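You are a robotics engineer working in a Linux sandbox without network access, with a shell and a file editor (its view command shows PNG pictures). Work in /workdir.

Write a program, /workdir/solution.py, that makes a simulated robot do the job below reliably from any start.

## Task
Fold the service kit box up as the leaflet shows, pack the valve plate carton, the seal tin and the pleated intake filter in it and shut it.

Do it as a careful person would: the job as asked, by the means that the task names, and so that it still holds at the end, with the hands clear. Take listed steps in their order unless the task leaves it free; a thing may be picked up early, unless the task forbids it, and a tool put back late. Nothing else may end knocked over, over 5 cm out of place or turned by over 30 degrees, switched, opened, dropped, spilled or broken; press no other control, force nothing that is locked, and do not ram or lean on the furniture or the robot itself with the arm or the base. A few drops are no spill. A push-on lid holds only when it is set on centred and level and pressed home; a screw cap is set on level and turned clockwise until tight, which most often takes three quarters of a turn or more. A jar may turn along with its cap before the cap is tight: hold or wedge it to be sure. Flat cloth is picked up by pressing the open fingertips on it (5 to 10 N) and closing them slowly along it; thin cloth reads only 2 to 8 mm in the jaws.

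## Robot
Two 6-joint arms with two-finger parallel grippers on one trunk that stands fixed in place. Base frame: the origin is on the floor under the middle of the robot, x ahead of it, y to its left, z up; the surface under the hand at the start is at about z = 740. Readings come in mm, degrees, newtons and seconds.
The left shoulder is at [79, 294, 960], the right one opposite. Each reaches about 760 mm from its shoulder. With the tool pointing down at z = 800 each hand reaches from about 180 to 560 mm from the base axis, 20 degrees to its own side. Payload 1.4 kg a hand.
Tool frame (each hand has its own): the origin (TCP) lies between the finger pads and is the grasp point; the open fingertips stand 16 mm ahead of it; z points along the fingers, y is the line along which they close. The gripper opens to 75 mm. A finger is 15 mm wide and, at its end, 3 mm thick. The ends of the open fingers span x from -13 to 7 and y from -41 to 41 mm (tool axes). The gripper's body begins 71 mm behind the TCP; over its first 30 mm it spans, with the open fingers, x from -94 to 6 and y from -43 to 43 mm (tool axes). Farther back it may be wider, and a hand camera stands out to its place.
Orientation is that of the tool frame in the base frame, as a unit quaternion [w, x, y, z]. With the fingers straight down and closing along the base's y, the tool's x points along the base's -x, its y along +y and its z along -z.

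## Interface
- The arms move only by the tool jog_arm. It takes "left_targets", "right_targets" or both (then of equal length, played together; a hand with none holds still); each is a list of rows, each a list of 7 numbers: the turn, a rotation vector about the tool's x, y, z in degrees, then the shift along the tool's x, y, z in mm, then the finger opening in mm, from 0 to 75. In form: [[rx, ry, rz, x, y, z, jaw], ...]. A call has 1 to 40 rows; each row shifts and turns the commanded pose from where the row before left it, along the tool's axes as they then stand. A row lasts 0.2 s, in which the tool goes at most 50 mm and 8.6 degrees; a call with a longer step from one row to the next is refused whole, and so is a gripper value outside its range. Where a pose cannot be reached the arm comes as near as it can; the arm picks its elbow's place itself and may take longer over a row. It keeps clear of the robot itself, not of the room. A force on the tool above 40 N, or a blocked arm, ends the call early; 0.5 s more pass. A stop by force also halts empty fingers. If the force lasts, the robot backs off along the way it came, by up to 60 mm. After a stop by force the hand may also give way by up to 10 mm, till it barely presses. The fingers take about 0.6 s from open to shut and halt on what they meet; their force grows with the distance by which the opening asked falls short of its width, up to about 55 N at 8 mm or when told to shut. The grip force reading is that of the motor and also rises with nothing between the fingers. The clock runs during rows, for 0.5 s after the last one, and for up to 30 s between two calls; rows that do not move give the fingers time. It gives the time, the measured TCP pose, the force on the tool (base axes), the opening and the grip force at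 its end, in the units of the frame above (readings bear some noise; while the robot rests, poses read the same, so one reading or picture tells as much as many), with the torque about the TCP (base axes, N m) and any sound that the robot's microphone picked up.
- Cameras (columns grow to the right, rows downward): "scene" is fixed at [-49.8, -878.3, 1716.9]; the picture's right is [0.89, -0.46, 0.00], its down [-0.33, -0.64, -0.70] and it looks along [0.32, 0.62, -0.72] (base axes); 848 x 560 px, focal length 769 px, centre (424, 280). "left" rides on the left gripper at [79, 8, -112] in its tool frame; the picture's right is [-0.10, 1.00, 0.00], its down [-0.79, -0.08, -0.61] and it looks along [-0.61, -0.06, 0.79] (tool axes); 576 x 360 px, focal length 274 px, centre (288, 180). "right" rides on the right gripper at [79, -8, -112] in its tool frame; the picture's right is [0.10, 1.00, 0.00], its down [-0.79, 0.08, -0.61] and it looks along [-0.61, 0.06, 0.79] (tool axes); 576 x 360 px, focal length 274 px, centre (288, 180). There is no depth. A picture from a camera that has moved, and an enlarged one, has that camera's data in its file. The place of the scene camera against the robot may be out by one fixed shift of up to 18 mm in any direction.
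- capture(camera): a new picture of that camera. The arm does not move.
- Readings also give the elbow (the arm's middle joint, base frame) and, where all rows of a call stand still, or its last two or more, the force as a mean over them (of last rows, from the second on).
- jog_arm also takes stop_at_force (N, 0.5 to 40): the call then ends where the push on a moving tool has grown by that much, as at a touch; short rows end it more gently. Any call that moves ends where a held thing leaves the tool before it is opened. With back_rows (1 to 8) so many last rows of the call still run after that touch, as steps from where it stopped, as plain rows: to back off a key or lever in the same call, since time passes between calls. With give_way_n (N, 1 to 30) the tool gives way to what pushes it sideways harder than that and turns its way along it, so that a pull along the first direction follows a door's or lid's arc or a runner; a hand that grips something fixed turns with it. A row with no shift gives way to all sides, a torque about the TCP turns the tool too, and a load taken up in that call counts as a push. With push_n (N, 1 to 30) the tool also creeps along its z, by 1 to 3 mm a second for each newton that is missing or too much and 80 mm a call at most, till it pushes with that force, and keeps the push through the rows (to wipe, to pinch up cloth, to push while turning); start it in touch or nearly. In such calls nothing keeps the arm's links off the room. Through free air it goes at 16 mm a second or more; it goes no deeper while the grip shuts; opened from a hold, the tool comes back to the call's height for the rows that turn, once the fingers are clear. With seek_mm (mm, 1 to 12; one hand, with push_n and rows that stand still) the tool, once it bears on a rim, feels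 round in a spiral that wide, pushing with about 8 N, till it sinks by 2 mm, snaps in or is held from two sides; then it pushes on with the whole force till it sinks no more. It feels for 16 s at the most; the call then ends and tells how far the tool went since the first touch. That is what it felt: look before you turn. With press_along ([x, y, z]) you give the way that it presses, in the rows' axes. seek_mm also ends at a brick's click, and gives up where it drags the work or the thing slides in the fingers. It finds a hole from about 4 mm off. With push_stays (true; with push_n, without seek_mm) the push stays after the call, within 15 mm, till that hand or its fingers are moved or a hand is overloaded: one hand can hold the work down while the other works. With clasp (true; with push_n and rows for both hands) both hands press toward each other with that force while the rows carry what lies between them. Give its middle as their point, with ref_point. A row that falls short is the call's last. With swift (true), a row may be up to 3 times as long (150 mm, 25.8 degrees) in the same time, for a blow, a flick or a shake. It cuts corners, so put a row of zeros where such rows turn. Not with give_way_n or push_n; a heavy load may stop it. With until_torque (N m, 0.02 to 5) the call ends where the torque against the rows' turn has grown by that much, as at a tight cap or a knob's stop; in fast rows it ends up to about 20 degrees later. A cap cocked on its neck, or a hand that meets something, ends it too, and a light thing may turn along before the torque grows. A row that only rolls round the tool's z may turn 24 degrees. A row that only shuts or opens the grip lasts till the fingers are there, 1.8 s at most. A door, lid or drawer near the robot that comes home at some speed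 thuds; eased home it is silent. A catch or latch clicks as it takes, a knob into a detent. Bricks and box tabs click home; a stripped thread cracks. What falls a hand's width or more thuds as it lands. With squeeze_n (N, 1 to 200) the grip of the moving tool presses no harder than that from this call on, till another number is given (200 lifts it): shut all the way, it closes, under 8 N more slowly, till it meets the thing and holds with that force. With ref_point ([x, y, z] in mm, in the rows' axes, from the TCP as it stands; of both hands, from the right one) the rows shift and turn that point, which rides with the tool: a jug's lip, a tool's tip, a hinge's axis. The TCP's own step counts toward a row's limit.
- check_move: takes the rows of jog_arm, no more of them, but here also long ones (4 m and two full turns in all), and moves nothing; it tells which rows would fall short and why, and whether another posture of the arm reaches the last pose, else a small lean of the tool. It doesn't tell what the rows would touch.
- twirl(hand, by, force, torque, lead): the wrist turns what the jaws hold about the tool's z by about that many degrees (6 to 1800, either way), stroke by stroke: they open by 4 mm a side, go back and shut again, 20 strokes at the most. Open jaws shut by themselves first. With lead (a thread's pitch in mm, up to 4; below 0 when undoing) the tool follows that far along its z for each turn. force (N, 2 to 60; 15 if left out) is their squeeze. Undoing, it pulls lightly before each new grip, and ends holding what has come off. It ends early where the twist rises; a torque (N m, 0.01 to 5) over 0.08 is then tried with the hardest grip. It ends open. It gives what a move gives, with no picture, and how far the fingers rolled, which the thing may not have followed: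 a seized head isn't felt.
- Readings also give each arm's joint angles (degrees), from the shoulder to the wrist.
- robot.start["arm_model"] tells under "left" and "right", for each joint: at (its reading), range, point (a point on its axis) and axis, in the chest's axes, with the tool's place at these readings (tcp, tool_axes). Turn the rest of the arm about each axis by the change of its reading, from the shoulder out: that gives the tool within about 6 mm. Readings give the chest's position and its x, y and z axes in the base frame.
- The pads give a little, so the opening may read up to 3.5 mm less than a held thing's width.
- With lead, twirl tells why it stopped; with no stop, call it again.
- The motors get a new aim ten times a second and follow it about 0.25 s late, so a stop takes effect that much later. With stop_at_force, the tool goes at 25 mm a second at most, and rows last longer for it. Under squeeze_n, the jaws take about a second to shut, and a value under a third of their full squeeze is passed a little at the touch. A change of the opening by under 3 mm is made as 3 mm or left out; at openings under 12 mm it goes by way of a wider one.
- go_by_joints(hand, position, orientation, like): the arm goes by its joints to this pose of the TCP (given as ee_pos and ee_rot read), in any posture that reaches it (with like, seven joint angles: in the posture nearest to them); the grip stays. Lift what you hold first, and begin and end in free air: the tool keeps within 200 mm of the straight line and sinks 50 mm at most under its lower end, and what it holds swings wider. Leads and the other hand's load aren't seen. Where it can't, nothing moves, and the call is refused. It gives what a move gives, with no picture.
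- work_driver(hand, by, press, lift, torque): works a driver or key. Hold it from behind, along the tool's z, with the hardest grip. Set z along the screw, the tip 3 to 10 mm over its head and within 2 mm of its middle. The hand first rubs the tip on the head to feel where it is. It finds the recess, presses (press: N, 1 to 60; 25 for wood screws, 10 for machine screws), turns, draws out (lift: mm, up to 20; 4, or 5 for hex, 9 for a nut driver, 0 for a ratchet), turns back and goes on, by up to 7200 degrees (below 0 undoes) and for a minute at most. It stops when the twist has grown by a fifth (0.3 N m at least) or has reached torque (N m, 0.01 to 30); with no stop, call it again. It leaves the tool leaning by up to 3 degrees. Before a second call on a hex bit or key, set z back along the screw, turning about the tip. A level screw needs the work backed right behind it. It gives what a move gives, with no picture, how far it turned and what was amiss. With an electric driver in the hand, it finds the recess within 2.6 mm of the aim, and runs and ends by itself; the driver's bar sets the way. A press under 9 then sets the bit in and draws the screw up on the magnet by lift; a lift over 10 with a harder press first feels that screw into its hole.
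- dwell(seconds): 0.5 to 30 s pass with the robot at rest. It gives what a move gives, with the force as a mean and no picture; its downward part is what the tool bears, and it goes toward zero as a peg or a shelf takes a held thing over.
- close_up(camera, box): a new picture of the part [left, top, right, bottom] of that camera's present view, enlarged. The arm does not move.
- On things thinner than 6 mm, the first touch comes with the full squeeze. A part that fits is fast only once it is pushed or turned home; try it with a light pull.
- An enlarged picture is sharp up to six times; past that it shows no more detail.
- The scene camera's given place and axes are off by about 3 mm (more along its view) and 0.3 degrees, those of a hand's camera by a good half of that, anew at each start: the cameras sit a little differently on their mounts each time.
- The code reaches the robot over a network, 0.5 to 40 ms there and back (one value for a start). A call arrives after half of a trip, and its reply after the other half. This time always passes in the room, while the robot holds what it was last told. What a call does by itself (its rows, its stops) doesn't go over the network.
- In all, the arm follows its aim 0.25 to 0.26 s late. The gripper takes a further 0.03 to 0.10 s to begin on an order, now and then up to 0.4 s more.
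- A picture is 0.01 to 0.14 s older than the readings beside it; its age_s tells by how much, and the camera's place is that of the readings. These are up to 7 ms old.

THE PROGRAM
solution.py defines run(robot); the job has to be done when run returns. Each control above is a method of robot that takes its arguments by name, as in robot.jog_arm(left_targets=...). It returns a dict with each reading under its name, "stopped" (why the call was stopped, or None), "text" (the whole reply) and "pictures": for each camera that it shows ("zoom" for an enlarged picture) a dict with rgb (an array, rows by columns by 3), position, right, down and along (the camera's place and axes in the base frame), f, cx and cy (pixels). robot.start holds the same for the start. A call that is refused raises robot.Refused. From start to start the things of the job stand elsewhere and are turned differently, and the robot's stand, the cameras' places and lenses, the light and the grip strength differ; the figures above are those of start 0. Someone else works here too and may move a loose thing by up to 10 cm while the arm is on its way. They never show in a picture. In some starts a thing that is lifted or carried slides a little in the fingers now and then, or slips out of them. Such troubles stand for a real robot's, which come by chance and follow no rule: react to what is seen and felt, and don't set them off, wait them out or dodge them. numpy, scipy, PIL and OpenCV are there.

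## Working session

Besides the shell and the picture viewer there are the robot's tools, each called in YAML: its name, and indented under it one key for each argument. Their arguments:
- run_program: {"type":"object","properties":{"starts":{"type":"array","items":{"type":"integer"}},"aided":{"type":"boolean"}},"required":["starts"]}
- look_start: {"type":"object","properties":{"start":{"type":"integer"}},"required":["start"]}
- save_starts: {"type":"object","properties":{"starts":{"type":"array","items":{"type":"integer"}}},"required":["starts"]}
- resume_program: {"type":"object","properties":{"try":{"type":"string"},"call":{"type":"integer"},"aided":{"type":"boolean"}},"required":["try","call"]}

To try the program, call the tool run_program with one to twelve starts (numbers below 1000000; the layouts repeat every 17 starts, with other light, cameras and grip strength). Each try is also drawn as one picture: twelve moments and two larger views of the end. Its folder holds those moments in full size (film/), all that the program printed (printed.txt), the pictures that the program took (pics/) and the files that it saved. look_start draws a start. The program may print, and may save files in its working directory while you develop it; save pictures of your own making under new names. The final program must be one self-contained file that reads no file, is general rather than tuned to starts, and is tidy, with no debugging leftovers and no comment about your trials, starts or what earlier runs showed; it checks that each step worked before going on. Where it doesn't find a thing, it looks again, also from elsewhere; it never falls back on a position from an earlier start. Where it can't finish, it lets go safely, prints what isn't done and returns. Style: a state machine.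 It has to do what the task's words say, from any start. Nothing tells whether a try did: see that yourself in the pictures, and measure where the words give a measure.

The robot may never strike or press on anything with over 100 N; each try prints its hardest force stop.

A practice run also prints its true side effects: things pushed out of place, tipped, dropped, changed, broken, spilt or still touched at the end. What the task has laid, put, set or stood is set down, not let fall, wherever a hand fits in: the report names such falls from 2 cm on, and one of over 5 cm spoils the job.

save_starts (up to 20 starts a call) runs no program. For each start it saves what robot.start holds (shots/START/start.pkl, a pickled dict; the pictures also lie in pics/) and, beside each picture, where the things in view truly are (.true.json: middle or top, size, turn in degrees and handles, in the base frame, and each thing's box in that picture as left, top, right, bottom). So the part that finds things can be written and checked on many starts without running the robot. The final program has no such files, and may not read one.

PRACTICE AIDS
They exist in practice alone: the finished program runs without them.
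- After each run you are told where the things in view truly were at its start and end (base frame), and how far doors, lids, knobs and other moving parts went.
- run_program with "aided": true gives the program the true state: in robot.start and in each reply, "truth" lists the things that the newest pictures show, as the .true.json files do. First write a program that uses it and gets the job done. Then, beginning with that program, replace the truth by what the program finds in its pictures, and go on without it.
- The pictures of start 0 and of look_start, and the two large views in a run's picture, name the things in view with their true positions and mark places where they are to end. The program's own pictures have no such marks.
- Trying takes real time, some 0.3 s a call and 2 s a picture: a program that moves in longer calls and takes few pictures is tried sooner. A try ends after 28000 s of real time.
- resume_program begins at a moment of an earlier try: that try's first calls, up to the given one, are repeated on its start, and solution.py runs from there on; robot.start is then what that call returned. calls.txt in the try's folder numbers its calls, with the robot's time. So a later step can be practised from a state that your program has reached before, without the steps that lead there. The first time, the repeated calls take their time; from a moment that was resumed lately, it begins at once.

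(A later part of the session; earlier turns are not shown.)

View /workdir/v/a.png

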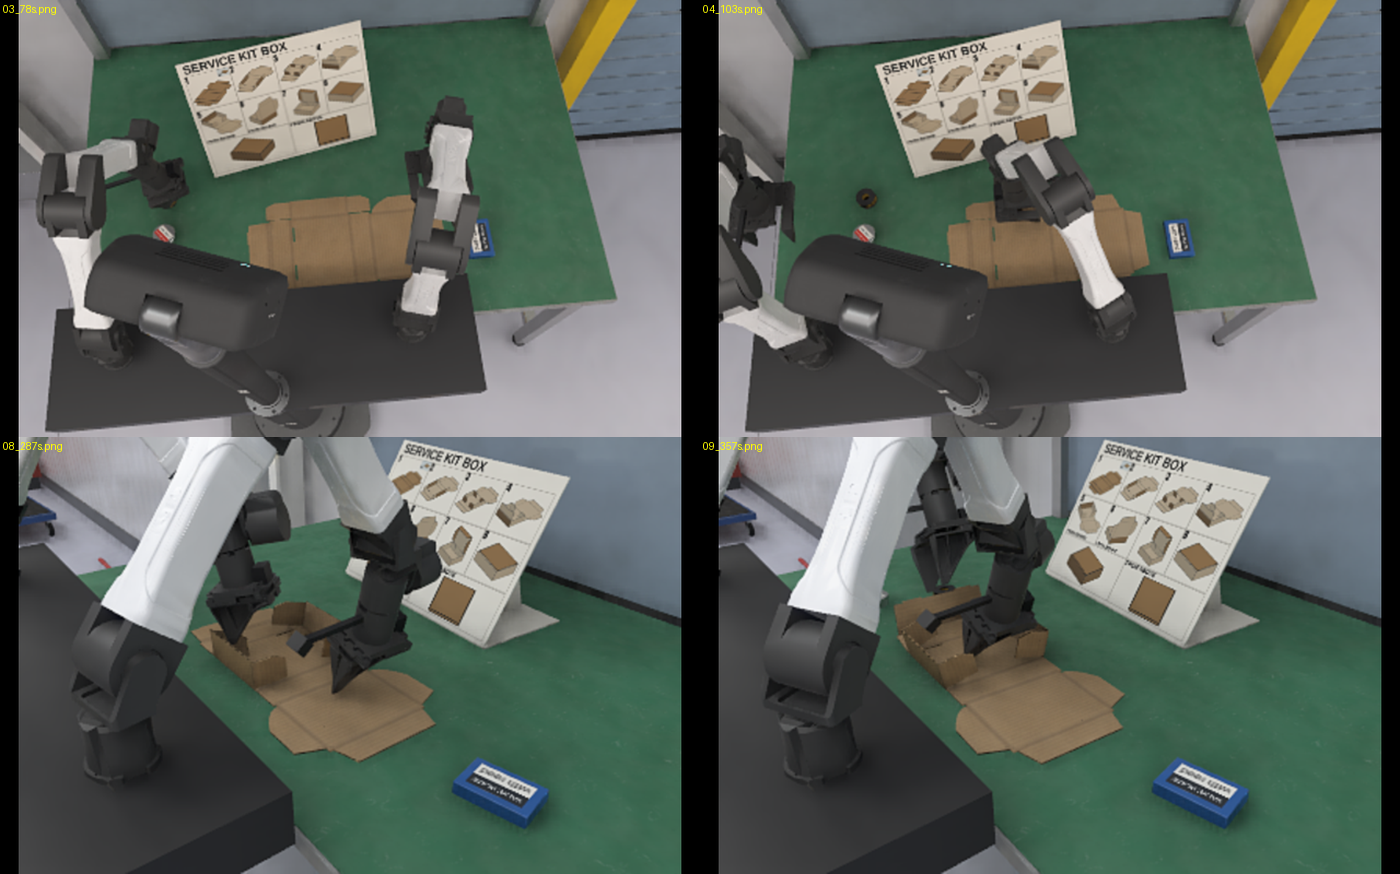

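```bash
cd /workdir && wc -l src/*.py && cat src/p5.py
```

```text
  228 src/p1.py
  402 src/p2.py
  246 src/p3.py
  181 src/p4.py
  572 src/p5.py
 1629 total


# ---------------------------------------------------------------- the job

class Job(Bench):
    """The state machine: each state does one step, and the next is chosen by what is then known."""

    # the room that folding takes, in the box's frame
    ROOM = both_halves([(100, -215), (150, -135), (150, 250), (70, 315)])
    SLOTS = {'carton': (33, 2), 'tin': (-36, 30), 'filter': (-36, -28)}  # x toward the robot
    FLAT = 8  # a panel under this angle leaves no room for a fingertip
    # kind: where along its crease, the hand's lean, tilt and opening, bend so far, enough at rest
    FOLDS = {'side': (42, 15, 6, 75, 128, 73), 'wing': (212, 24, 6, 36, 165, 92),
             'flap': (0, 0, 18, 36, 90, 45)}

    def __init__(self, robot):
        super().__init__(robot)
        self.seated = False
        self.put_back = None  # sets down what a hand has lifted

    def next_state(self):
        """The next step and its arguments, or None when all is done."""
        if not self.surveyed:
            return self.survey,
        angle = self.belief.angles
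        locked = angle['front'] > 80 and angle['inner'] > 70
        if locked and self.seated and angle['back'] > 17:
            for name in ITEMS:
                if name not in self.packed:
                    return (self.pack, name) if name in self.items else (self.survey,)
            return None if angle['back'] > 82 and angle['lid'] > 84 else (self.shut,)
        for name, place in self.items.items():
            if self.clearance(name, place) < 0:
                return self.move_aside, name
        low = [name for name in ('side+', 'side-') if angle[name] < self.FOLDS['side'][-1]]
        if len(low) < 2 and not self.at_home(bool(low) or locked and self.seated):
            return self.drag, *self.easiest_drag({'side+', 'side-'} - set(low))
        if low:
            name, hand = self.easiest_side(low)
            return self.pry if angle[name] < self.FLAT else self.fold, name, hand
        for end, enough in (('back', 82), ('front', 70)):
            for sign in (-self.near, self.near):
                if angle[signed(f'{end} ear', sign)] < enough:
                    return self.turn_ear, end, sign
        if not locked:
            return self.roll if angle['top'] > 35 else self.curl if angle['front'] > 10 else self.rock,
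        if not self.seated:
            return self.seat,
        names = signed('wing', self.near), signed('wing', -self.near), 'flap'
        for name in names:
            if angle[name] < self.FLAT:
                return self.pry, name, self.rear
        for name in names:
            if angle[name] < self.FOLDS[name[:4]][-1]:
                return self.fold, name, self.rear
        return self.tip,

    def run(self):
        tries = collections.Counter()
        while state := self.next_state():
            step, *arguments = state
            tries[state] += 1
            if tries[state] > 7:
                print('Not done: no success with', step.__name__, *arguments, '-', self.left_to_do())
                break
            try:
                step(*arguments)
            except Trouble as trouble:
                print(step.__name__, *arguments, 'failed:', trouble)
                self.recover()
        self.withdraw()

    def left_to_do(self):
        loose = [name for name in ITEMS if name not in self.packed]
        return 'the box is not shut' + (f'; not packed: {", ".join(loose)}' if loose else '')

    def withdraw(self):
        """Set down what is held, let go and take both hands away."""
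        put_back, self.put_back = self.put_back, None
        with contextlib.suppress(Trouble):
            if put_back:
                put_back()
        for hand, arm in list(self.arms.items()) * 2:
            with contextlib.suppress(Trouble):
                if self.doing[hand] is None:
                    self.go(hand, arm.way(jaw=min(75, arm.gap + 12)), rest=2, squeeze_n=200)
                self.park(hand)

    def recover(self):
        self.withdraw()
        self.belief.disturb(10, 4)
        with contextlib.suppress(Trouble):
            self.survey()

    # ------------------------------------------------------------ the items

    def clearance(self, name, place):
        """How far an item there is from the room that the box takes, now and on its way home."""
        corners = [apply(on_table(*box), at_height(self.ROOM, 0)) for box in (self.belief.place, self.home)]
        room = cv2.convexHull(np.vstack(corners)[:, :2].astype('f4'))
        outline = apply(on_table(*place), at_height(ITEMS[name][0], 0))
        return -max(cv2.pointPolygonTest(room, (x, y), True) for x, y, _ in outline)

    def item_way(self, frame, lean, z, jaw, push=0, back=0):
        """The hand at an item whose frame has x toward the camera and y between the fingers."""
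        return self.way([2 + back, 0, z], (lean, 0), (1, 0), (0, 0, -push), jaw, frame=frame)

    def easiest_grasp(self, name, place, hand, leans=(15, 25)):
        """The ease, frame and lean of the best grasp of an item at that place."""
        others = [other[:2] for key, other in self.items.items() if key != name]
        grasps = []
        for yaw in range(0, 360, 180 if name == 'carton' else 20):
            frame = on_table(*place[:2], place[2] + yaw)
            fingers = apply(frame, [(-8, 43, 0), (-8, -43, 0)])[:, :2]
            room = min([norm(finger - other) - 35 for finger in fingers for other in others] + [25])
            for lean in leans:
                ease = self.arms[hand].ease(*[self.item_way(frame, lean, z, 75) for z in (4, 70)])
                grasps.append((min(ease, room) - lean / 2, frame, lean))
        return max(grasps, key=lambda grasp: grasp[0])

    def pick(self, name):
        """Take an item off the table. Returns the hand and its lean."""
        hand = 'left' if self.items[name][1] > 0 else 'right'
        self.park(opposite(hand))
        _, frame, lean = self.easiest_grasp(name, self.items[name], hand)
        for z in (80, 45, 45, 45):
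            self.fly(hand, self.item_way(frame, lean, z, 75, back=(z - 25) * sin(lean)))
            picture = self.rig.picture(hand)
            self.belief.update(picture)
            seen = [place for place, _ in picture.sightings(name) if norm(place[:2] - frame[:2, 3]) < 150]
            require(seen, f'the {name} is not where it was')
            self.items[name], moved = seen[0], norm(seen[0][:2] - frame[:2, 3])
            yaw = slope(frame[1, 0], frame[0, 0])
            turned = wrap(2 * (seen[0][2] - yaw)) / 2 * (name == 'carton')
            frame = on_table(*seen[0][:2], yaw + turned)
            if moved > 25 or abs(turned) > 15:
                _, frame, lean = self.easiest_grasp(name, seen[0], hand)
            elif z < 80 and moved < 10:
                break
        self.go(hand, self.item_way(frame, lean, 32, 75), rest=2)
        self.rig.settle(hand)
        self.go(hand, self.item_way(frame, lean, 4, 75), speed=10, rest=1)
        gap = self.rig.grip(hand, 0, 15)
        require(abs(gap - ITEMS[name][2] + 2) < 6, f'the fingers missed the {name}')
        self.put_back = lambda: self.set_down(name, hand, frame, lean, 0)
        return hand, lean

    def set_down(self, name, hand, frame, lean, floor):
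        """Carry the item to its frame, lower it onto the floor there and let go."""
        arm, width = self.arms[hand], ITEMS[name][2]
        require(arm.gap > width - 8, f'the {name} has slipped out')
        self.fly(hand, self.item_way(frame, lean, 62 if floor else 25, 0), speed=28)
        self.rig.settle(hand)
        self.go(hand, self.item_way(frame, lean, floor + 12, 0), speed=9)
        self.go(hand, self.item_way(frame, lean, floor + 2, 0, 3), speed=4, rest=1)
        require(arm.gap > width - 8, f'the {name} has slipped out')
        require(arm.spot[2] < TABLE + floor + 14, f'the {name} rests on something')
        self.put_back, jaw = None, arm.gap + 11
        self.rig.grip(hand, jaw)
        self.go(hand, self.item_way(frame, lean, 30, jaw), self.item_way(frame, lean, 75, jaw), speed=15)
        self.go(hand, self.item_way(frame, lean, 90, 75), rest=2)

    def free_places(self, name):
        """Places on the bare mat that are clear of the box's room and of the other items."""
        bare = cv2.morphologyEx(self.bare.astype('u1'), cv2.MORPH_CLOSE, np.ones((9, 9)))
        margin = 10 * cv2.distanceTransform(np.pad(bare, 1), cv2.DIST_L2, 3)[1:-1, 1:-1]
        others = [other[:2] for key, other in self.items.items() if key != name]
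        for x, y, _ in self.GRID[::2, ::2][margin[::2, ::2] >= 55]:
            place = np.array([x, y, 0])
            if self.clearance(name, place) > 18 and all(norm(other - (x, y)) > 90 for other in others):
                yield place

    def move_aside(self, name):
        """Move an item out of the room that the folding takes."""
        hand, lean = self.pick(name)
        places = sorted(self.free_places(name), key=lambda p: norm(p[:2] - self.items[name][:2]))
        for place in places[:60]:
            ease, frame, _ = self.easiest_grasp(name, place, hand, [lean])
            if ease + lean / 2 > 12:
                self.set_down(name, hand, frame, lean, 0)
                self.items[name] = place
                return
        raise Trouble(f'there is no free place for the {name}')

    def pack(self, name):
        hand = 'left' if self.items[name][1] > 0 else 'right'
        x, y = self.SLOTS[name]
        slot = pose(turn([0, 0, 90 * self.own_side(hand)]), [self.near * x, y, 0])
        hand, lean = self.pick(name)
        self.hover(hand, self.item_way(self.belief.box @ slot, lean, 75, 0))
        self.set_down(name, hand, self.belief.box @ slot, lean, CARD)
        self.packed.add(name)
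        del self.items[name]
        self.look(hand)

    # ------------------------------------------------------------ sides, wings and flap

    def station(self, name, hand, leaning=True):
        along, lean = self.FOLDS[name[:4]][:2]
        return Station(self, hand, name, along * self.own_side(hand), lean * leaning)

    def hold_for(self, name, hand):
        return (8 * self.near, -32 * self.own_side(hand), 26) if 'side' in name else (0, 152, 34)

    def easiest_side(self, names):
        def ease(name, hand):
            flat, leaning = self.station(name, hand, False), self.station(name, hand)
            ways = [flat.way(-20, z, tilt, -1, 75) for z, tilt in ((3, 4), (25, 4), (3, -30))]
            ways += [leaning.way(r, z, 6, 1, 75) for r, z in ((60, 5), (60, 65), (-20, 27))]
            holding = self.holding_way(opposite(hand), self.hold_for(name, hand), 3)
            return min(self.arms[hand].ease(*ways), self.arms[opposite(hand)].ease(holding), 10)

        return max(itertools.product(names, (self.rear, self.front)), key=lambda pair: ease(*pair))

    def pry(self, name, hand):
        """Pinch between a panel's edge and the card behind its crease, and tip the edge up."""
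        station, arm = self.station(name, hand, False), self.arms[hand]
        if 'wing' in name:
            station.origin[1] = 200
        width, r = station.width, station.width + 6 - 75
        self.approach(hand, station.way(r, 25, 4, -1, 75))
        if self.belief.angles[name] >= self.FLAT:
            return
        self.go(hand, station.way(r, 9, 4, -1, 75), rest=2)
        self.rig.settle(hand)
        self.go(hand, *[station.way(r, 3, 4, -1, 75, (0, -f)) for f in (0, 5)], speed=3, rest=1)
        self.go(hand, station.way(r, 3, 4, -1, 75, (0, -12)))
        self.go(hand, station.way(r, 3, 3.5, -1, 75, (-4, -20)))
        self.belief.doubt({name: (0, 45)})
        self.rig.grip(hand, 0, 11)
        lifted = 0
        for angle in range(0, 36, 5):
            if arm.gap < width - 4:
                break
            lifted, out, up = angle, width * cos(angle), width * sin(angle)
            r = min(0, out - math.sqrt(arm.gap ** 2 - up ** 2))
            self.go(hand, station.way(r, 3, -slope(up - 3, out - r), -1, 0, (-4, -25), arm.gap),
                    squeeze_n=14)
        self.rig.wait(1)
        self.belief.expect({name: max(0, 0.6 * (lifted - 12))}, 6)
        self.belief.disturb(1.5, 0.7)
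        self.go(hand, station.way(r - 5, 25, -6, -1, 75), squeeze_n=200)

    def fold(self, name, hand):
        """Bend a raised panel over till it stays up."""
        _, lean, tilt, jaw, stop, enough = self.FOLDS[name[:4]]
        station = self.station(name, hand)

        def way(r, z, push=(0, 0)):
            return station.way(r, z, tilt, 1, jaw, push)

        self.approach(hand, way(station.width + 5, 68), self.hold_for(name, hand))
        for _ in range(2):
            angle = self.belief.angles[name]
            if not self.FLAT <= angle < enough:
                return
            self.stroke(name, hand, way, station.width, 3.5 + lean / 8, 70 if angle < 28 else stop)
            self.look(hand)

    def stroke(self, name, hand, way, width, low, stop):
        """Lead a panel along its arc with one pad, never far ahead of where the pad has got to."""
        arm, first = self.arms[hand], min(self.belief.angles[name], 80)
        low = max(low, width * (sin(first) - 0.3))
        top = low + width * (1 - sin(first)) - 1.5

        def arc(angle, gain=1.0, reached=180):
            facing = min(angle, reached + 8)
            wound = np.interp(angle, [first, first / 0.65 + 5], [0.1, 1])
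            moment = gain * wound * np.interp(angle, [90, 140], [190, 125])
            across = moment / np.interp(angle, [70, 92], [width, top])
            inward = np.interp(facing, [20, 45, 65, 85, 110, 130], [5, 3.5, 2, 0, 0, 1.5])
            inward *= 1 if first < 28 else wound
            push = turn([0, 0, facing])[:2, :2] @ [-inward, across]
            if angle < 90:
                return way(width * cos(angle), low + width * (sin(angle) - sin(first)), push)
            return way(top * cos(angle) + 1.5, top * sin(angle) + 1.5 + max(0, angle - 140) / 8, push)

        edge = width * cos(first)
        self.go(hand, way(edge + 12, 62), way(edge + 12, low + 16), way(edge + 8, low), rest=2)
        self.rig.settle(hand)
        self.belief.doubt({name: (0, 120)})
        self.go(hand, way(edge, low), arc(first), speed=4)
        angles = np.arange(first, 182, 3)
        path, reached, gain = np.array([arc(angle).spot for angle in angles]), first, 1
        for _ in range(14):
            self.go(hand, *[arc(min(reached + ahead, stop + 10, 180), gain, reached)
                            for ahead in (10, 20)], speed=6)
            was, reached = reached, angles[np.linalg.norm(path - arm.spot, axis=1).argmin()]
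            gain = min(1.8, gain + 0.2) if reached < was + 8 else max(1, gain - 0.2)
            if reached >= stop or reached > stop - 16 and gain > 1.3:
                break
        self.rig.wait(3 if reached > 100 else 1)
        rest = max(first, 0.65 * reached - 8 * (reached < 100))
        self.belief.expect({name: rest}, 8)
        out = width * cos(rest) + 12
        self.go(hand, arm.way().raised(4), way(out, top + 3), way(out, 70), speed=15, rest=2)

    # ------------------------------------------------------------ moving the box

    @property
    def home(self):
        """The place where the hands best reach what is still to be folded."""
        far_side = self.belief.angles[signed('side', -self.near)]
        return np.array([366 if far_side < 45 else 386, -25 * self.near, 90 + 90 * self.near])

    def at_home(self, exactly):
        x, y, yaw = self.belief.place - self.home
        return abs(x) < (12 if exactly else 28) and abs(y) < 25 and abs(wrap(yaw)) < 8

    def wall_way(self, name, hand, z, jaw):
        return Station(self, hand, name, 35 * self.own_side(hand), 15).way(4, z, 5, 0, jaw)

    def easiest_drag(self, names):
        def ease(name, hand):
            way = self.wall_way(name, hand, 27, 50)
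            there = way.moved(on_table(*self.home) @ inverse(self.belief.box))
            return self.arms[hand].ease(way, way.raised(50), there)

        return max(itertools.product(sorted(names), HANDS), key=lambda pair: ease(*pair))

    def drag(self, name, hand):
        """Take the box by a standing side and slide it home."""
        self.approach(hand, self.wall_way(name, hand, 75, 50))
        self.go(hand, self.wall_way(name, hand, 27, 50), rest=1)
        require(0.5 < self.rig.grip(hand, 0, 30) < 8, 'the fingers missed the side')
        self.belief.disturb(6, 3, self.home)
        self.go(hand, self.arms[hand].way().raised(4), self.wall_way(name, hand, 31, 0),
                self.wall_way(name, hand, 27, 0), speed=15, swing=4, rest=2)
        self.rig.grip(hand, 50)
        self.go(hand, self.wall_way(name, hand, 80, 50), rest=2)
        self.look(hand)

    # ------------------------------------------------------------ ears and front wall

    def turn_ear(self, end, sign):
        """Take a standing ear from above and turn it in about its crease."""
        name, side = signed(f'{end} ear', sign), signed('side', sign)
        hand, hold, stop, toward = ((self.rear, (24 * self.near, -30, 33), 155, 1) if end == 'back'
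                                    else (self.front, (0, 150, 15), 138, -1))
        near, now = sign == self.near, self.belief.angles[name]
        first = now  # the wrist may not reach round to the ear as it stands

        def way(angle, z=31, jaw=0, wall=88):
            spot = apply(panel_frames({side: wall, name: angle})[name],
                         [sign * (85 + min(z, 45)), toward * (104 if near else 112), CARD / 2])
            camera = toward * panel_frames({side: wall, name: max(angle, first)})[name][:2, 1]
            lean, camera = (-12 * camera, -camera) if near else ((0, 0), camera)
            return self.way([*spot[:2], z], lean, camera, jaw=jaw)

        while first < now + 40 and self.arms[hand].ease(way(now)) < 3:
            first += 5
        self.approach(hand, way(now, 65, 44, self.belief.angles[side]), hold)
        wall, now = min(88, self.belief.angles[side] + 4), self.belief.angles[name]
        self.go(hand, way(now, 31, 44, wall), speed=15, rest=1)
        self.go(hand, way((now + max(now, first)) / 2, 31, 25, wall + 2))
        self.belief.doubt({name: (0, 100)})
        require(0.5 < self.rig.grip(hand, 0, 25) < 9, 'the fingers missed the ear')
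        self.go(hand, *map(way, np.linspace(max(now, first), stop, 9)), swing=8, rest=2)
        self.rig.wait(4)
        require(self.arms[hand].gap > 0.5, 'the ear has slipped out')
        rest = 0.62 * (stop - 10)
        self.belief.expect({name: rest}, 2, sure=True)
        self.go(hand, *map(way, np.linspace(stop, rest + 3, 4)[1:]), *[way(rest + 3, 31, 30, wall)] * 3,
                way(rest + 3, 70, 30, wall), swing=8, speed=20, squeeze_n=200)

    def rock(self):
        """Tip the box up by a front ear, so that the table bends the front wall's crease."""
        hand, sign = self.front, self.near

        def way(seat, tip=0, z=34, jaw=0, push=0):
            """seat presses the side upright and the ear's foot on the bottom."""
            motion = (about([0, -71.6, 0], [tip, 0, 0]) @ about([sign * 86.5, 0, 1.5], [0, -sign * seat, 0])
                      @ about([sign * 88, -68, 0], [0, 0, -0.3 * sign * seat]))
            tool = self.way([sign * 47, -72, z], frame=self.belief.box @ motion).tool
            return Way(tool, push=(0, 0, -push), jaw=jaw)

        self.approach(hand, way(0, z=74, jaw=40))
        self.go(hand, way(0, jaw=40), speed=15, rest=1)
        require(0.5 < self.rig.grip(hand, 0, 30) < 9, 'the fingers missed the ear')
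        self.go(hand, way(14), way(14, push=8), swing=4, rest=1)
        self.belief.doubt({'front': (0, 45)})
        self.belief.disturb(4, 2)
        self.put_back = lambda: self.go(hand, way(14), speed=15, swing=4)
        for tip in (10, 20, 30, 38):
            self.go(hand, way(14, tip, push=8), speed=15, swing=3)
        self.rig.wait(3)
        self.belief.expect({'front': 16}, 6)
        self.go(hand, *[way(14, tip, push=8) for tip in (30, 23, 15, 8, 0)], way(14), way(4),
                speed=20, swing=5, rest=1)
        self.put_back = None
        self.rig.grip(hand, 40)
        self.go(hand, way(4, z=84, jaw=40), rest=2)
        self.look(hand)

    def curl(self):
        """With the front wall held flat, bend the crease at its top."""
        hand = self.front

        def way(y, z, push=(0, 0), lean=34):
            return self.way([-10 * self.near, y, z], (0, -lean), push=(0, *push), jaw=0)

        self.approach(hand, way(-202, 45))
        if self.belief.angles['front'] <= 10:
            return
        self.go(hand, way(-187, 10), way(-164, 10), speed=12, rest=2)
        self.hold(self.rear, (19 * self.near, -99, 28), 16)
        self.belief.doubt({'front': (0, 30), 'top': (0, 80)})
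        self.go(hand, way(-156, 14, (2, 1)), way(-146, 24, (4, 2)), way(-134, 33, (5, 1)), speed=5)
        for y, z in ((-122, 37), (-112, 35), (-106, 32)):
            self.rig.track(hand, way(y, z, lean=38), 9)
        self.rig.wait(3)
        self.belief.expect({'front': 12, 'top': 60, 'inner': 3}, 5)
        self.go(hand, way(-142, 34), way(-167, 25), speed=15)

    def roll(self):
        """Raise the front wall with one finger, turn the inner wall down with the other, pinch."""
        hand, x = self.front, 8 * self.near

        def outer(y, z, push=(0, 0), lean=30):
            return self.way([x, y, z], (0, -lean), push=(0, *push), jaw=75, finger=(0, -1))

        def inner(tip, other, push):
            run, rise = np.subtract(tip, other)
            return self.way([x, *tip], (0, -slope(rise, run)), push=(0, *push),
                            jaw=math.hypot(run, rise), finger=(0, 1))

        def middle(y, z, jaw, push=0):
            return self.way([x, y, z], push=(0, 0, -push), jaw=jaw)

        self.approach(hand, outer(-142, 70), (25 * self.near, 14, 24))
        if self.belief.angles['top'] <= 35:
            return
        self.go(hand, outer(-136, 4), speed=15, rest=2)
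        self.rig.settle(hand)
        self.belief.doubt({'front': (0, 90), 'top': (30, 90), 'inner': (0, 90)})
        self.go(hand, outer(-123, 4), outer(-121, 5, (2, 1)), outer(-117, 12, (3, 2)),
                outer(-109, 22, (3, 2)), speed=5)
        for y, z, lean in ((-98, 30, 32), (-88, 35, 36), (-82, 37, 42)):
            self.rig.track(hand, outer(y, z, lean=lean))
        self.rig.track(hand, outer(-79, 38, lean=45), tries=3)
        self.go(hand, inner((-35, 80), (-81, 38), (5, 0)), inner((-35, 64), (-81, 38), (3, -2)),
                inner((-33, 50), (-79, 36), (2, -6)), inner((-35, 36), (-78, 31), (1, -7)),
                inner((-43, 25), (-76, 25), (0, -5)), speed=5)
        self.go(hand, middle(-61, 23, 27, 4), middle(-61, 7, 27, 7), speed=4, rest=1)
        self.go(hand, middle(-63, 7, 27))
        self.rig.grip(hand, 0, 30)
        self.rig.grip(hand, 0)
        self.go(hand, middle(-69, 8, 0), rest=2)
        gap = self.arms[hand].gap
        self.rig.grip(hand, 36)
        self.go(hand, middle(-69, 90, 36))
        require(5 < gap < 12, 'the tabs are not in their slots')
        walls = 'front', 'top', 'inner', 'side+', 'side-', 'front ear+', 'front ear-'
        self.belief.expect(dict.fromkeys(walls, 90), 2, sure=True)
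        self.seated = False

    def seat(self):
        """Press on the double wall, so that its tabs click home."""
        def way(z, push=0):
            return self.way([0, -67, z], camera=(0, -1), push=(0, 0, -push), jaw=0)

        self.approach(self.front, way(80))
        self.go(self.front, way(60), rest=2)
        self.go(self.front, way(52), way(52, 14), speed=5, rest=2)
        require(abs(self.arms[self.front].spot[2] - TABLE - 54) < 12, 'the finger missed the wall')
        self.go(self.front, way(52), way(85))
        self.seated = True

    # ------------------------------------------------------------ back wall and lid

    def tip(self):
        """Tip the box over backward by its double wall, so that the table bends the back wall up."""
        hand = self.rear

        def way(angle, load=1.0):
            box, down = self.belief.box, load * np.interp(angle, [0, 50], [4, 9])
            tool = self.way([0, -68, 25], frame=box @ about([0, 71.6, 1.5], [-angle, 0, 0])).tool
            return Way(tool, apply(inverse(tool) @ box, [0, 71.6 + 200 / down, 0]),
                       box[:3, :3] @ [0, 0.3 * down, -down])

        self.approach(hand, self.way([0, -68, 75], jaw=50))
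        self.go(hand, self.way([0, -68, 25], jaw=50), speed=15, rest=1)
        require(6 < self.rig.grip(hand, 0, 30) < 13, 'the fingers missed the double wall')
        self.rig.grip(hand, 0)
        self.belief.doubt({'back': (0, 50)})
        self.belief.disturb(4, 2)
        self.put_back = lambda: self.go(hand, self.way([0, -68, 25]), speed=15, swing=4)
        for angle in (10, 25, 40, 55, 72):
            self.go(hand, way(angle), speed=15, swing=5)
        self.rig.wait(4)
        self.belief.expect({'back': 28, 'lid': 1}, 4)
        self.go(hand, *[way(angle, 0.4) for angle in (58, 43, 29, 14, 0)], speed=18, rest=1)
        self.go(hand, self.way([0, -68, 25]))
        self.put_back = None
        self.rig.grip(hand, 50)
        self.go(hand, self.way([0, -68, 90], jaw=50), rest=2)
        self.look(hand)

    def behind(self, y, z, lean, push):
        """The open rear hand, its lower fingertip behind the back wall and its upper over the lid."""
        return self.way([0, y, z], (0, lean), push=(0, *push), jaw=58, finger=(0, 1))

    def shut(self):
        self.raise_back()
        self.tuck()
        self.park(self.rear)
        self.rig.wait(3)
        self.belief.expect({'back': 88, 'lid': 91, 'flap': 88, 'wing+': 92, 'wing-': 92}, 3)
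        self.belief.disturb(8, 2)
        self.go(self.front, self.upright(300, 130 * self.near, 200), rest=2)
        self.look(self.front)

    def raise_back(self):
        """One hand pins the double wall; the other raises the back wall and leans the lid in."""
        def pin(y, z, push=(0, 0)):
            return self.way([0, y, z], (0, -42), push=(0, *push), jaw=0)

        self.approach(self.front, pin(-87, 85))
        self.go(self.front, pin(-66, 66), speed=20, rest=2)
        self.rig.settle(self.front)
        self.go(self.front, pin(-66, 53), pin(-66, 53, (0, -6)), speed=4, rest=1)
        self.go(self.front, pin(-66, 53, (3, -18)))
        require(self.arms[self.front].spot[2] > TABLE + 45, 'the finger slid off the double wall')
        self.hover(self.rear, self.behind(290, 110, 56, (0, 0)))
        self.go(self.rear, self.behind(290, 20, 56, (0, 0)), speed=30, rest=1)
        self.belief.doubt({'back': (20, 92), 'lid': (0, 96)})
        path = (233, 20, 0), (193, 57, -1), (148, 46, -1), (108, 40, -3), (70, 38, -6)
        self.go(self.rear, *[self.behind(y, z, 56, (push, -1)) for y, z, push in path], speed=10)
        self.go(self.rear, self.behind(70, 37, 50, (-6, -3)), self.behind(71, 37, 46, (-3, -4)),
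                speed=10, swing=3)
        self.go(self.front, pin(-66, 53), pin(-86, 68), pin(-126, 103), speed=15)

    def tuck(self):
        """One finger leads the lid down while the other turns the flap in behind the double wall."""
        front, rear = self.front, self.rear

        def way(y, z, lean, push=(0, 0)):
            return self.way([8 * self.near, y, z], (0, -lean), push=(0, *push), jaw=45, finger=(0, -1))

        def back(lean, push):
            return self.behind(71, 37, lean, (-push, -4))

        flap = panel_frames({'back': 90, 'lid': 63, 'flap': self.belief.angles['flap']})['flap']
        y, z = apply(flap, [0, 280, 0])[1:] + [-8, 1]
        lean = math.degrees(math.asin(np.clip((65.5 - 0.51 * y - z) / 45, -0.5, 0.7)))
        self.go(front, way(-150, 165, 20), way(y, 165, lean), way(y, 135, lean))
        self.go(front, way(y, z, lean), speed=12, rest=2)
        self.rig.settle(front)
        self.belief.doubt({'flap': (10, 100)})
        self.rig.move({front: [way(y + 8, z - 1, lean, (1, 0)), way(-60, z - 4, 14, (2.5, 0)),
                               way(-53, 91, 15, (3.3, 0))],
                       rear: [back(46, 3), back(46, 5)]}, speed=5, rest=1)
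        self.rig.track(front, way(-53, 91, 15), 4.5, tries=2, tolerance=3)
        push = self.arms[front].push @ self.belief.box[:3, 1]
        self.rig.move({front: [way(-54, 73, 14, (push, -1)), way(-55, 60, 10, (push, -2))],
                       rear: [back(42, 5), back(37, 5)]}, speed=6, rest=1)
        tucked = self.arms[front].spot[2] < TABLE + 72
        if tucked:
            self.rig.move({front: [way(-65, 61, 10, (1, -2)), way(-79, 62, 10, (0, -2))],
                           rear: [back(37, 3), back(37, 2)]}, speed=5)
            self.go(front, way(-77, 57, 3, (0, -4)), way(-75, 51, 1, (0, -8)), speed=5, rest=2)
            self.go(rear, self.behind(71, 37, 37, (0, 0)), self.behind(131, 67, 37, (0, 0)))
            self.go(front, way(-75, 51, 1), way(-90, 140, 1))
        else:
            self.go(front, way(-70, 90, 15), way(-150, 165, 20), speed=12)
            self.go(rear, self.behind(71, 37, 46, (0, 0)), self.behind(200, 60, 56, (0, 0)), speed=12)
        self.belief.expect({'back': 75, 'lid': 65}, 10)
        require(tucked, 'the flap has caught on the double wall')


def run(robot):
    Job(robot).run()
```

```bash
cd /workdir && cat src/p4.py
```

```text
# ---------------------------------------------------------------- basic moves at the bench

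class Bench:
    """What is known of the things on the table, and the basic moves among them."""

    # where a hand surveys from: x, y to its own side, lean, how far it looks to its own side
    OUTLOOKS = [(255, 230, 4, 0), (360, 230, 12, 0), (300, 160, 6, 50), (330, 330, 14, 0),
                (400, 410, 12, 50), (400, 410, 12, -70)]
    GRID = np.dstack([*np.meshgrid(np.arange(150, 700, 10), np.arange(-700, 701, 10)),
                      np.full((141, 55), TABLE)])

    def __init__(self, robot):
        self.rig = Rig(robot)
        self.arms = self.rig.arms
        self.belief = Belief(self.arms)
        self.items, self.packed, self.surveyed = {}, set(), False
        self.bare = np.zeros(self.GRID.shape[:2], bool)  # where the mat has been seen
        self.doing = dict.fromkeys(HANDS)  # 'parked', or how that hand holds the card down
        self.near = 1  # the sign of the box's x that faces the robot
        self.front, self.rear = HANDS  # the hands on the side of the front wall and of the lid

    def own_side(self, hand):
        return 1 if hand == self.rear else -1

    def way(self, spot, lean=(0, 0), camera=None, push=(0, 0, 0), jaw=None, finger=None, gap=None,
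            frame=None):
        """A way point in the box's frame, or in another.

        The hand's top leans toward +x and +y by lean, and its camera stands toward camera, else
        toward the robot. At spot is the fingertip on the side of finger, else the middle of both.
        """
        frame = self.belief.box if frame is None else frame
        z = -unit([*np.tan(np.radians(lean)), 1])
        y = unit(np.cross(z, [*((self.near, 0) if camera is None else camera), 0]))
        axes, point = np.column_stack([np.cross(y, z), y, z]), TIP
        if finger is not None:
            point = TIP + [0, np.sign(y[:2] @ finger) * (jaw if gap is None else gap) / 2, 0]
        return Way(frame @ pose(axes, spot - axes @ point), point, frame[:3, :3] @ push, jaw)

    def upright(self, x, y, z, lean=0, yaw=0):
        return self.way([x, y, z], (-lean, 0), (-cos(yaw), -sin(yaw)), jaw=75, frame=on_table(0, 0, 0))

    def go(self, hand, *ways, **options):
        self.doing[hand] = None
        self.rig.move({hand: ways}, **options)

    def card_points(self):
        frames = panel_frames(self.belief.angles)
        return np.vstack([apply(self.belief.box @ frames[name], EDGES[name][0]) for name in PANELS])

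    def cleared(self, arm, joints, card, jaw=None):
        """The way point at these joints, raised clear of the box, the items and the stand."""
        tool = arm.tool(joints)
        tips = apply(tool, [TIP + [0, 37, 0], TIP - [0, 37, 0]])
        away = np.linalg.norm(card[:, :2] - tips.mean(0)[:2], axis=1)
        height = max(TABLE + np.interp(tool[0, 3], [260, 300], [75, 45]),
                     (card[:, 2] + 22 - np.maximum(away - 80, 0)).max())
        tool[2, 3] += max(0, height - tips[:, 2].min())
        return Way(arm.tool(arm.solve(tool, joints)[0]), jaw=jaw)

    def fly(self, hand, way, rest=2, speed=40):
        """Up, across by the joints and down to a way point."""
        arm, card = self.arms[hand], self.card_points()
        first, last = arm.wanted, arm.reach(way.tool)
        between = np.linspace(first, last, 2 + int(abs(last - first).max() / 9))[1:]
        path = [self.cleared(arm, joints, card, way.jaw) for joints in between]
        unload = [arm.way()] if arm.push.any() else []
        self.go(hand, *unload, self.cleared(arm, first, card), *path, way, speed=speed, swing=8.4,
                rest=rest)

    def park(self, hand):
        if self.doing[hand] != 'parked':
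            self.fly(hand, self.upright(290, 380 if hand == 'left' else -380, 170), rest=0)
            self.doing[hand] = 'parked'

    def look(self, hand):
        """Bring the belief up to date; if the box is not recognised, look from higher up."""
        if not self.belief.update(self.rig.picture(hand)):
            way = self.arms[hand].way()
            self.go(hand, way.raised(90), rest=2)
            require(self.belief.update(self.rig.picture(hand)), 'the box is not to be seen')

    def hover(self, hand, way):
        """Fly to a way point by the box and look, till the hand is there by what it sees."""
        for _ in range(3):
            box = self.belief.box
            self.fly(hand, way)
            self.look(hand)
            way = way.moved(self.belief.box @ inverse(box))
            require(norm((self.belief.box - box)[:3, 3]) < 35, 'the box has moved')
            if norm(way.spot - self.arms[hand].spot) < 12:
                return
        raise Trouble(f'the {hand} hand does not get to the box')

    def holding_way(self, hand, hold, z, force=0):
        """The hand leans to its own side, and toward or away from the robot if the arm needs it."""
        (x, y, lean), side = hold, 1 if hand == 'left' else -1
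        frame = on_table(*apply(self.belief.box, [x, y, 0])[:2], 0)

        def way(tilt, z, force=0):
            push = -force * np.array([tilt / 140, side * lean / 140, 1])
            return self.way([0, 0, z], (tilt, side * lean), (-1, 0), push, 0, frame=frame)

        tilt = max((0, 12, -12, -24), key=lambda t: min(8, self.arms[hand].ease(way(t, 3), way(t, 75))))
        return way(tilt, z, force)

    def hold(self, hand, hold, force=20):
        """Hold the card down with shut fingers; hold is x, y and their lean to the hand's side."""
        if self.doing[hand] != hold:
            self.hover(hand, self.holding_way(hand, hold, 75))
            self.go(hand, self.holding_way(hand, hold, 14), speed=20, rest=1)
            self.go(hand, *[self.holding_way(hand, hold, 3, f) for f in (0, 6)], speed=4, rest=1)
            self.go(hand, self.holding_way(hand, hold, 3, force))
            self.doing[hand] = hold

    def approach(self, hand, way, hold=None):
        """Bring a hand to a way point, with the other holding the card down, or else parked."""
        other = opposite(hand)
        if hold is None or self.doing[other] != hold:
            self.park(other)
            if hold:
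                self.fly(hand, way, rest=0)
                self.hold(other, hold)
        self.hover(hand, way)

    def survey(self):
        """Look over the table with both hands till the box and all loose items are found."""
        first = not self.belief.found
        pictures = [Picture(hand, self.rig.robot.start['pictures'][hand]) for hand in HANDS * first]
        for hand in HANDS * (not first):
            self.park(hand)
        self.items, seen, looked = {}, set(), []
        for i, (x, y, lean, yaw) in enumerate(self.OUTLOOKS):
            self.doing = dict.fromkeys(HANDS)
            with contextlib.suppress(Trouble):
                self.rig.move({'left': [self.upright(x, y, 250, lean, yaw)],
                               'right': [self.upright(x, -y, 250, lean, -yaw)]}, 45, 8, rest=2)
            pictures += [self.rig.picture(hand) for hand in HANDS]
            if i == 0:
                continue
            for arm in self.arms.values() if first and i == 1 else ():
                arm.lens = true_mount(arm.mount, [p for p in pictures if p.hand == arm.hand])
            seen |= {picture.hand for picture in pictures if self.belief.update(picture)}
            looked, pictures = looked + pictures, []
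            if len(seen) == 2 and self.find_items(looked):
                break
        require(len(seen) == 2, 'the box is not to be seen')
        if not self.surveyed and cos(self.belief.place[2]) > 0:
            self.near, self.front, self.rear = -1, 'right', 'left'
        self.surveyed = True

    def find_items(self, pictures):
        """Note where the mat is bare and where the loose items lie. Returns whether all were seen."""
        sightings = {name: [] for name in ITEMS if name not in self.packed}
        for picture in pictures:
            picture.camera = self.belief.camera(picture, self.belief.state)
            self.bare |= picture.from_above(picture.mat, self.GRID) > 0.5
            for name, seen in sightings.items():
                seen += picture.sightings(name)
        self.items = {name: max(seen, key=lambda sighting: sighting[1])[0]
                      for name, seen in sightings.items() if seen}
        return len(self.items) == len(sightings)


class Station:
    """Way points across the crease of a side, a wing or the flap: r outward from it, z upward."""

    def __init__(self, bench, hand, name, along, lean=0):
        _, point, axis, outline = PANELS[name]
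        self.bench, self.out = bench, np.array([-axis[1], axis[0]])
        self.origin = point * abs(self.out) + along * np.abs(axis)
        self.width = ((outline - self.origin) @ self.out).max()
        self.camera = np.array([bench.near, 0] if name == 'flap' else [0, bench.own_side(hand)])
        self.lean = lean * self.camera

    def way(self, r, z, tilt, finger, jaw, push=(0, 0), gap=None):
        """The hand's top tilts outward; finger is 1 for the outer tip, -1 the inner, 0 between."""
        return self.bench.way([*(self.origin + r * self.out), z], self.lean + tilt * self.out,
                              self.camera, [*(push[0] * self.out), push[1]], jaw, finger * self.out, gap)
```

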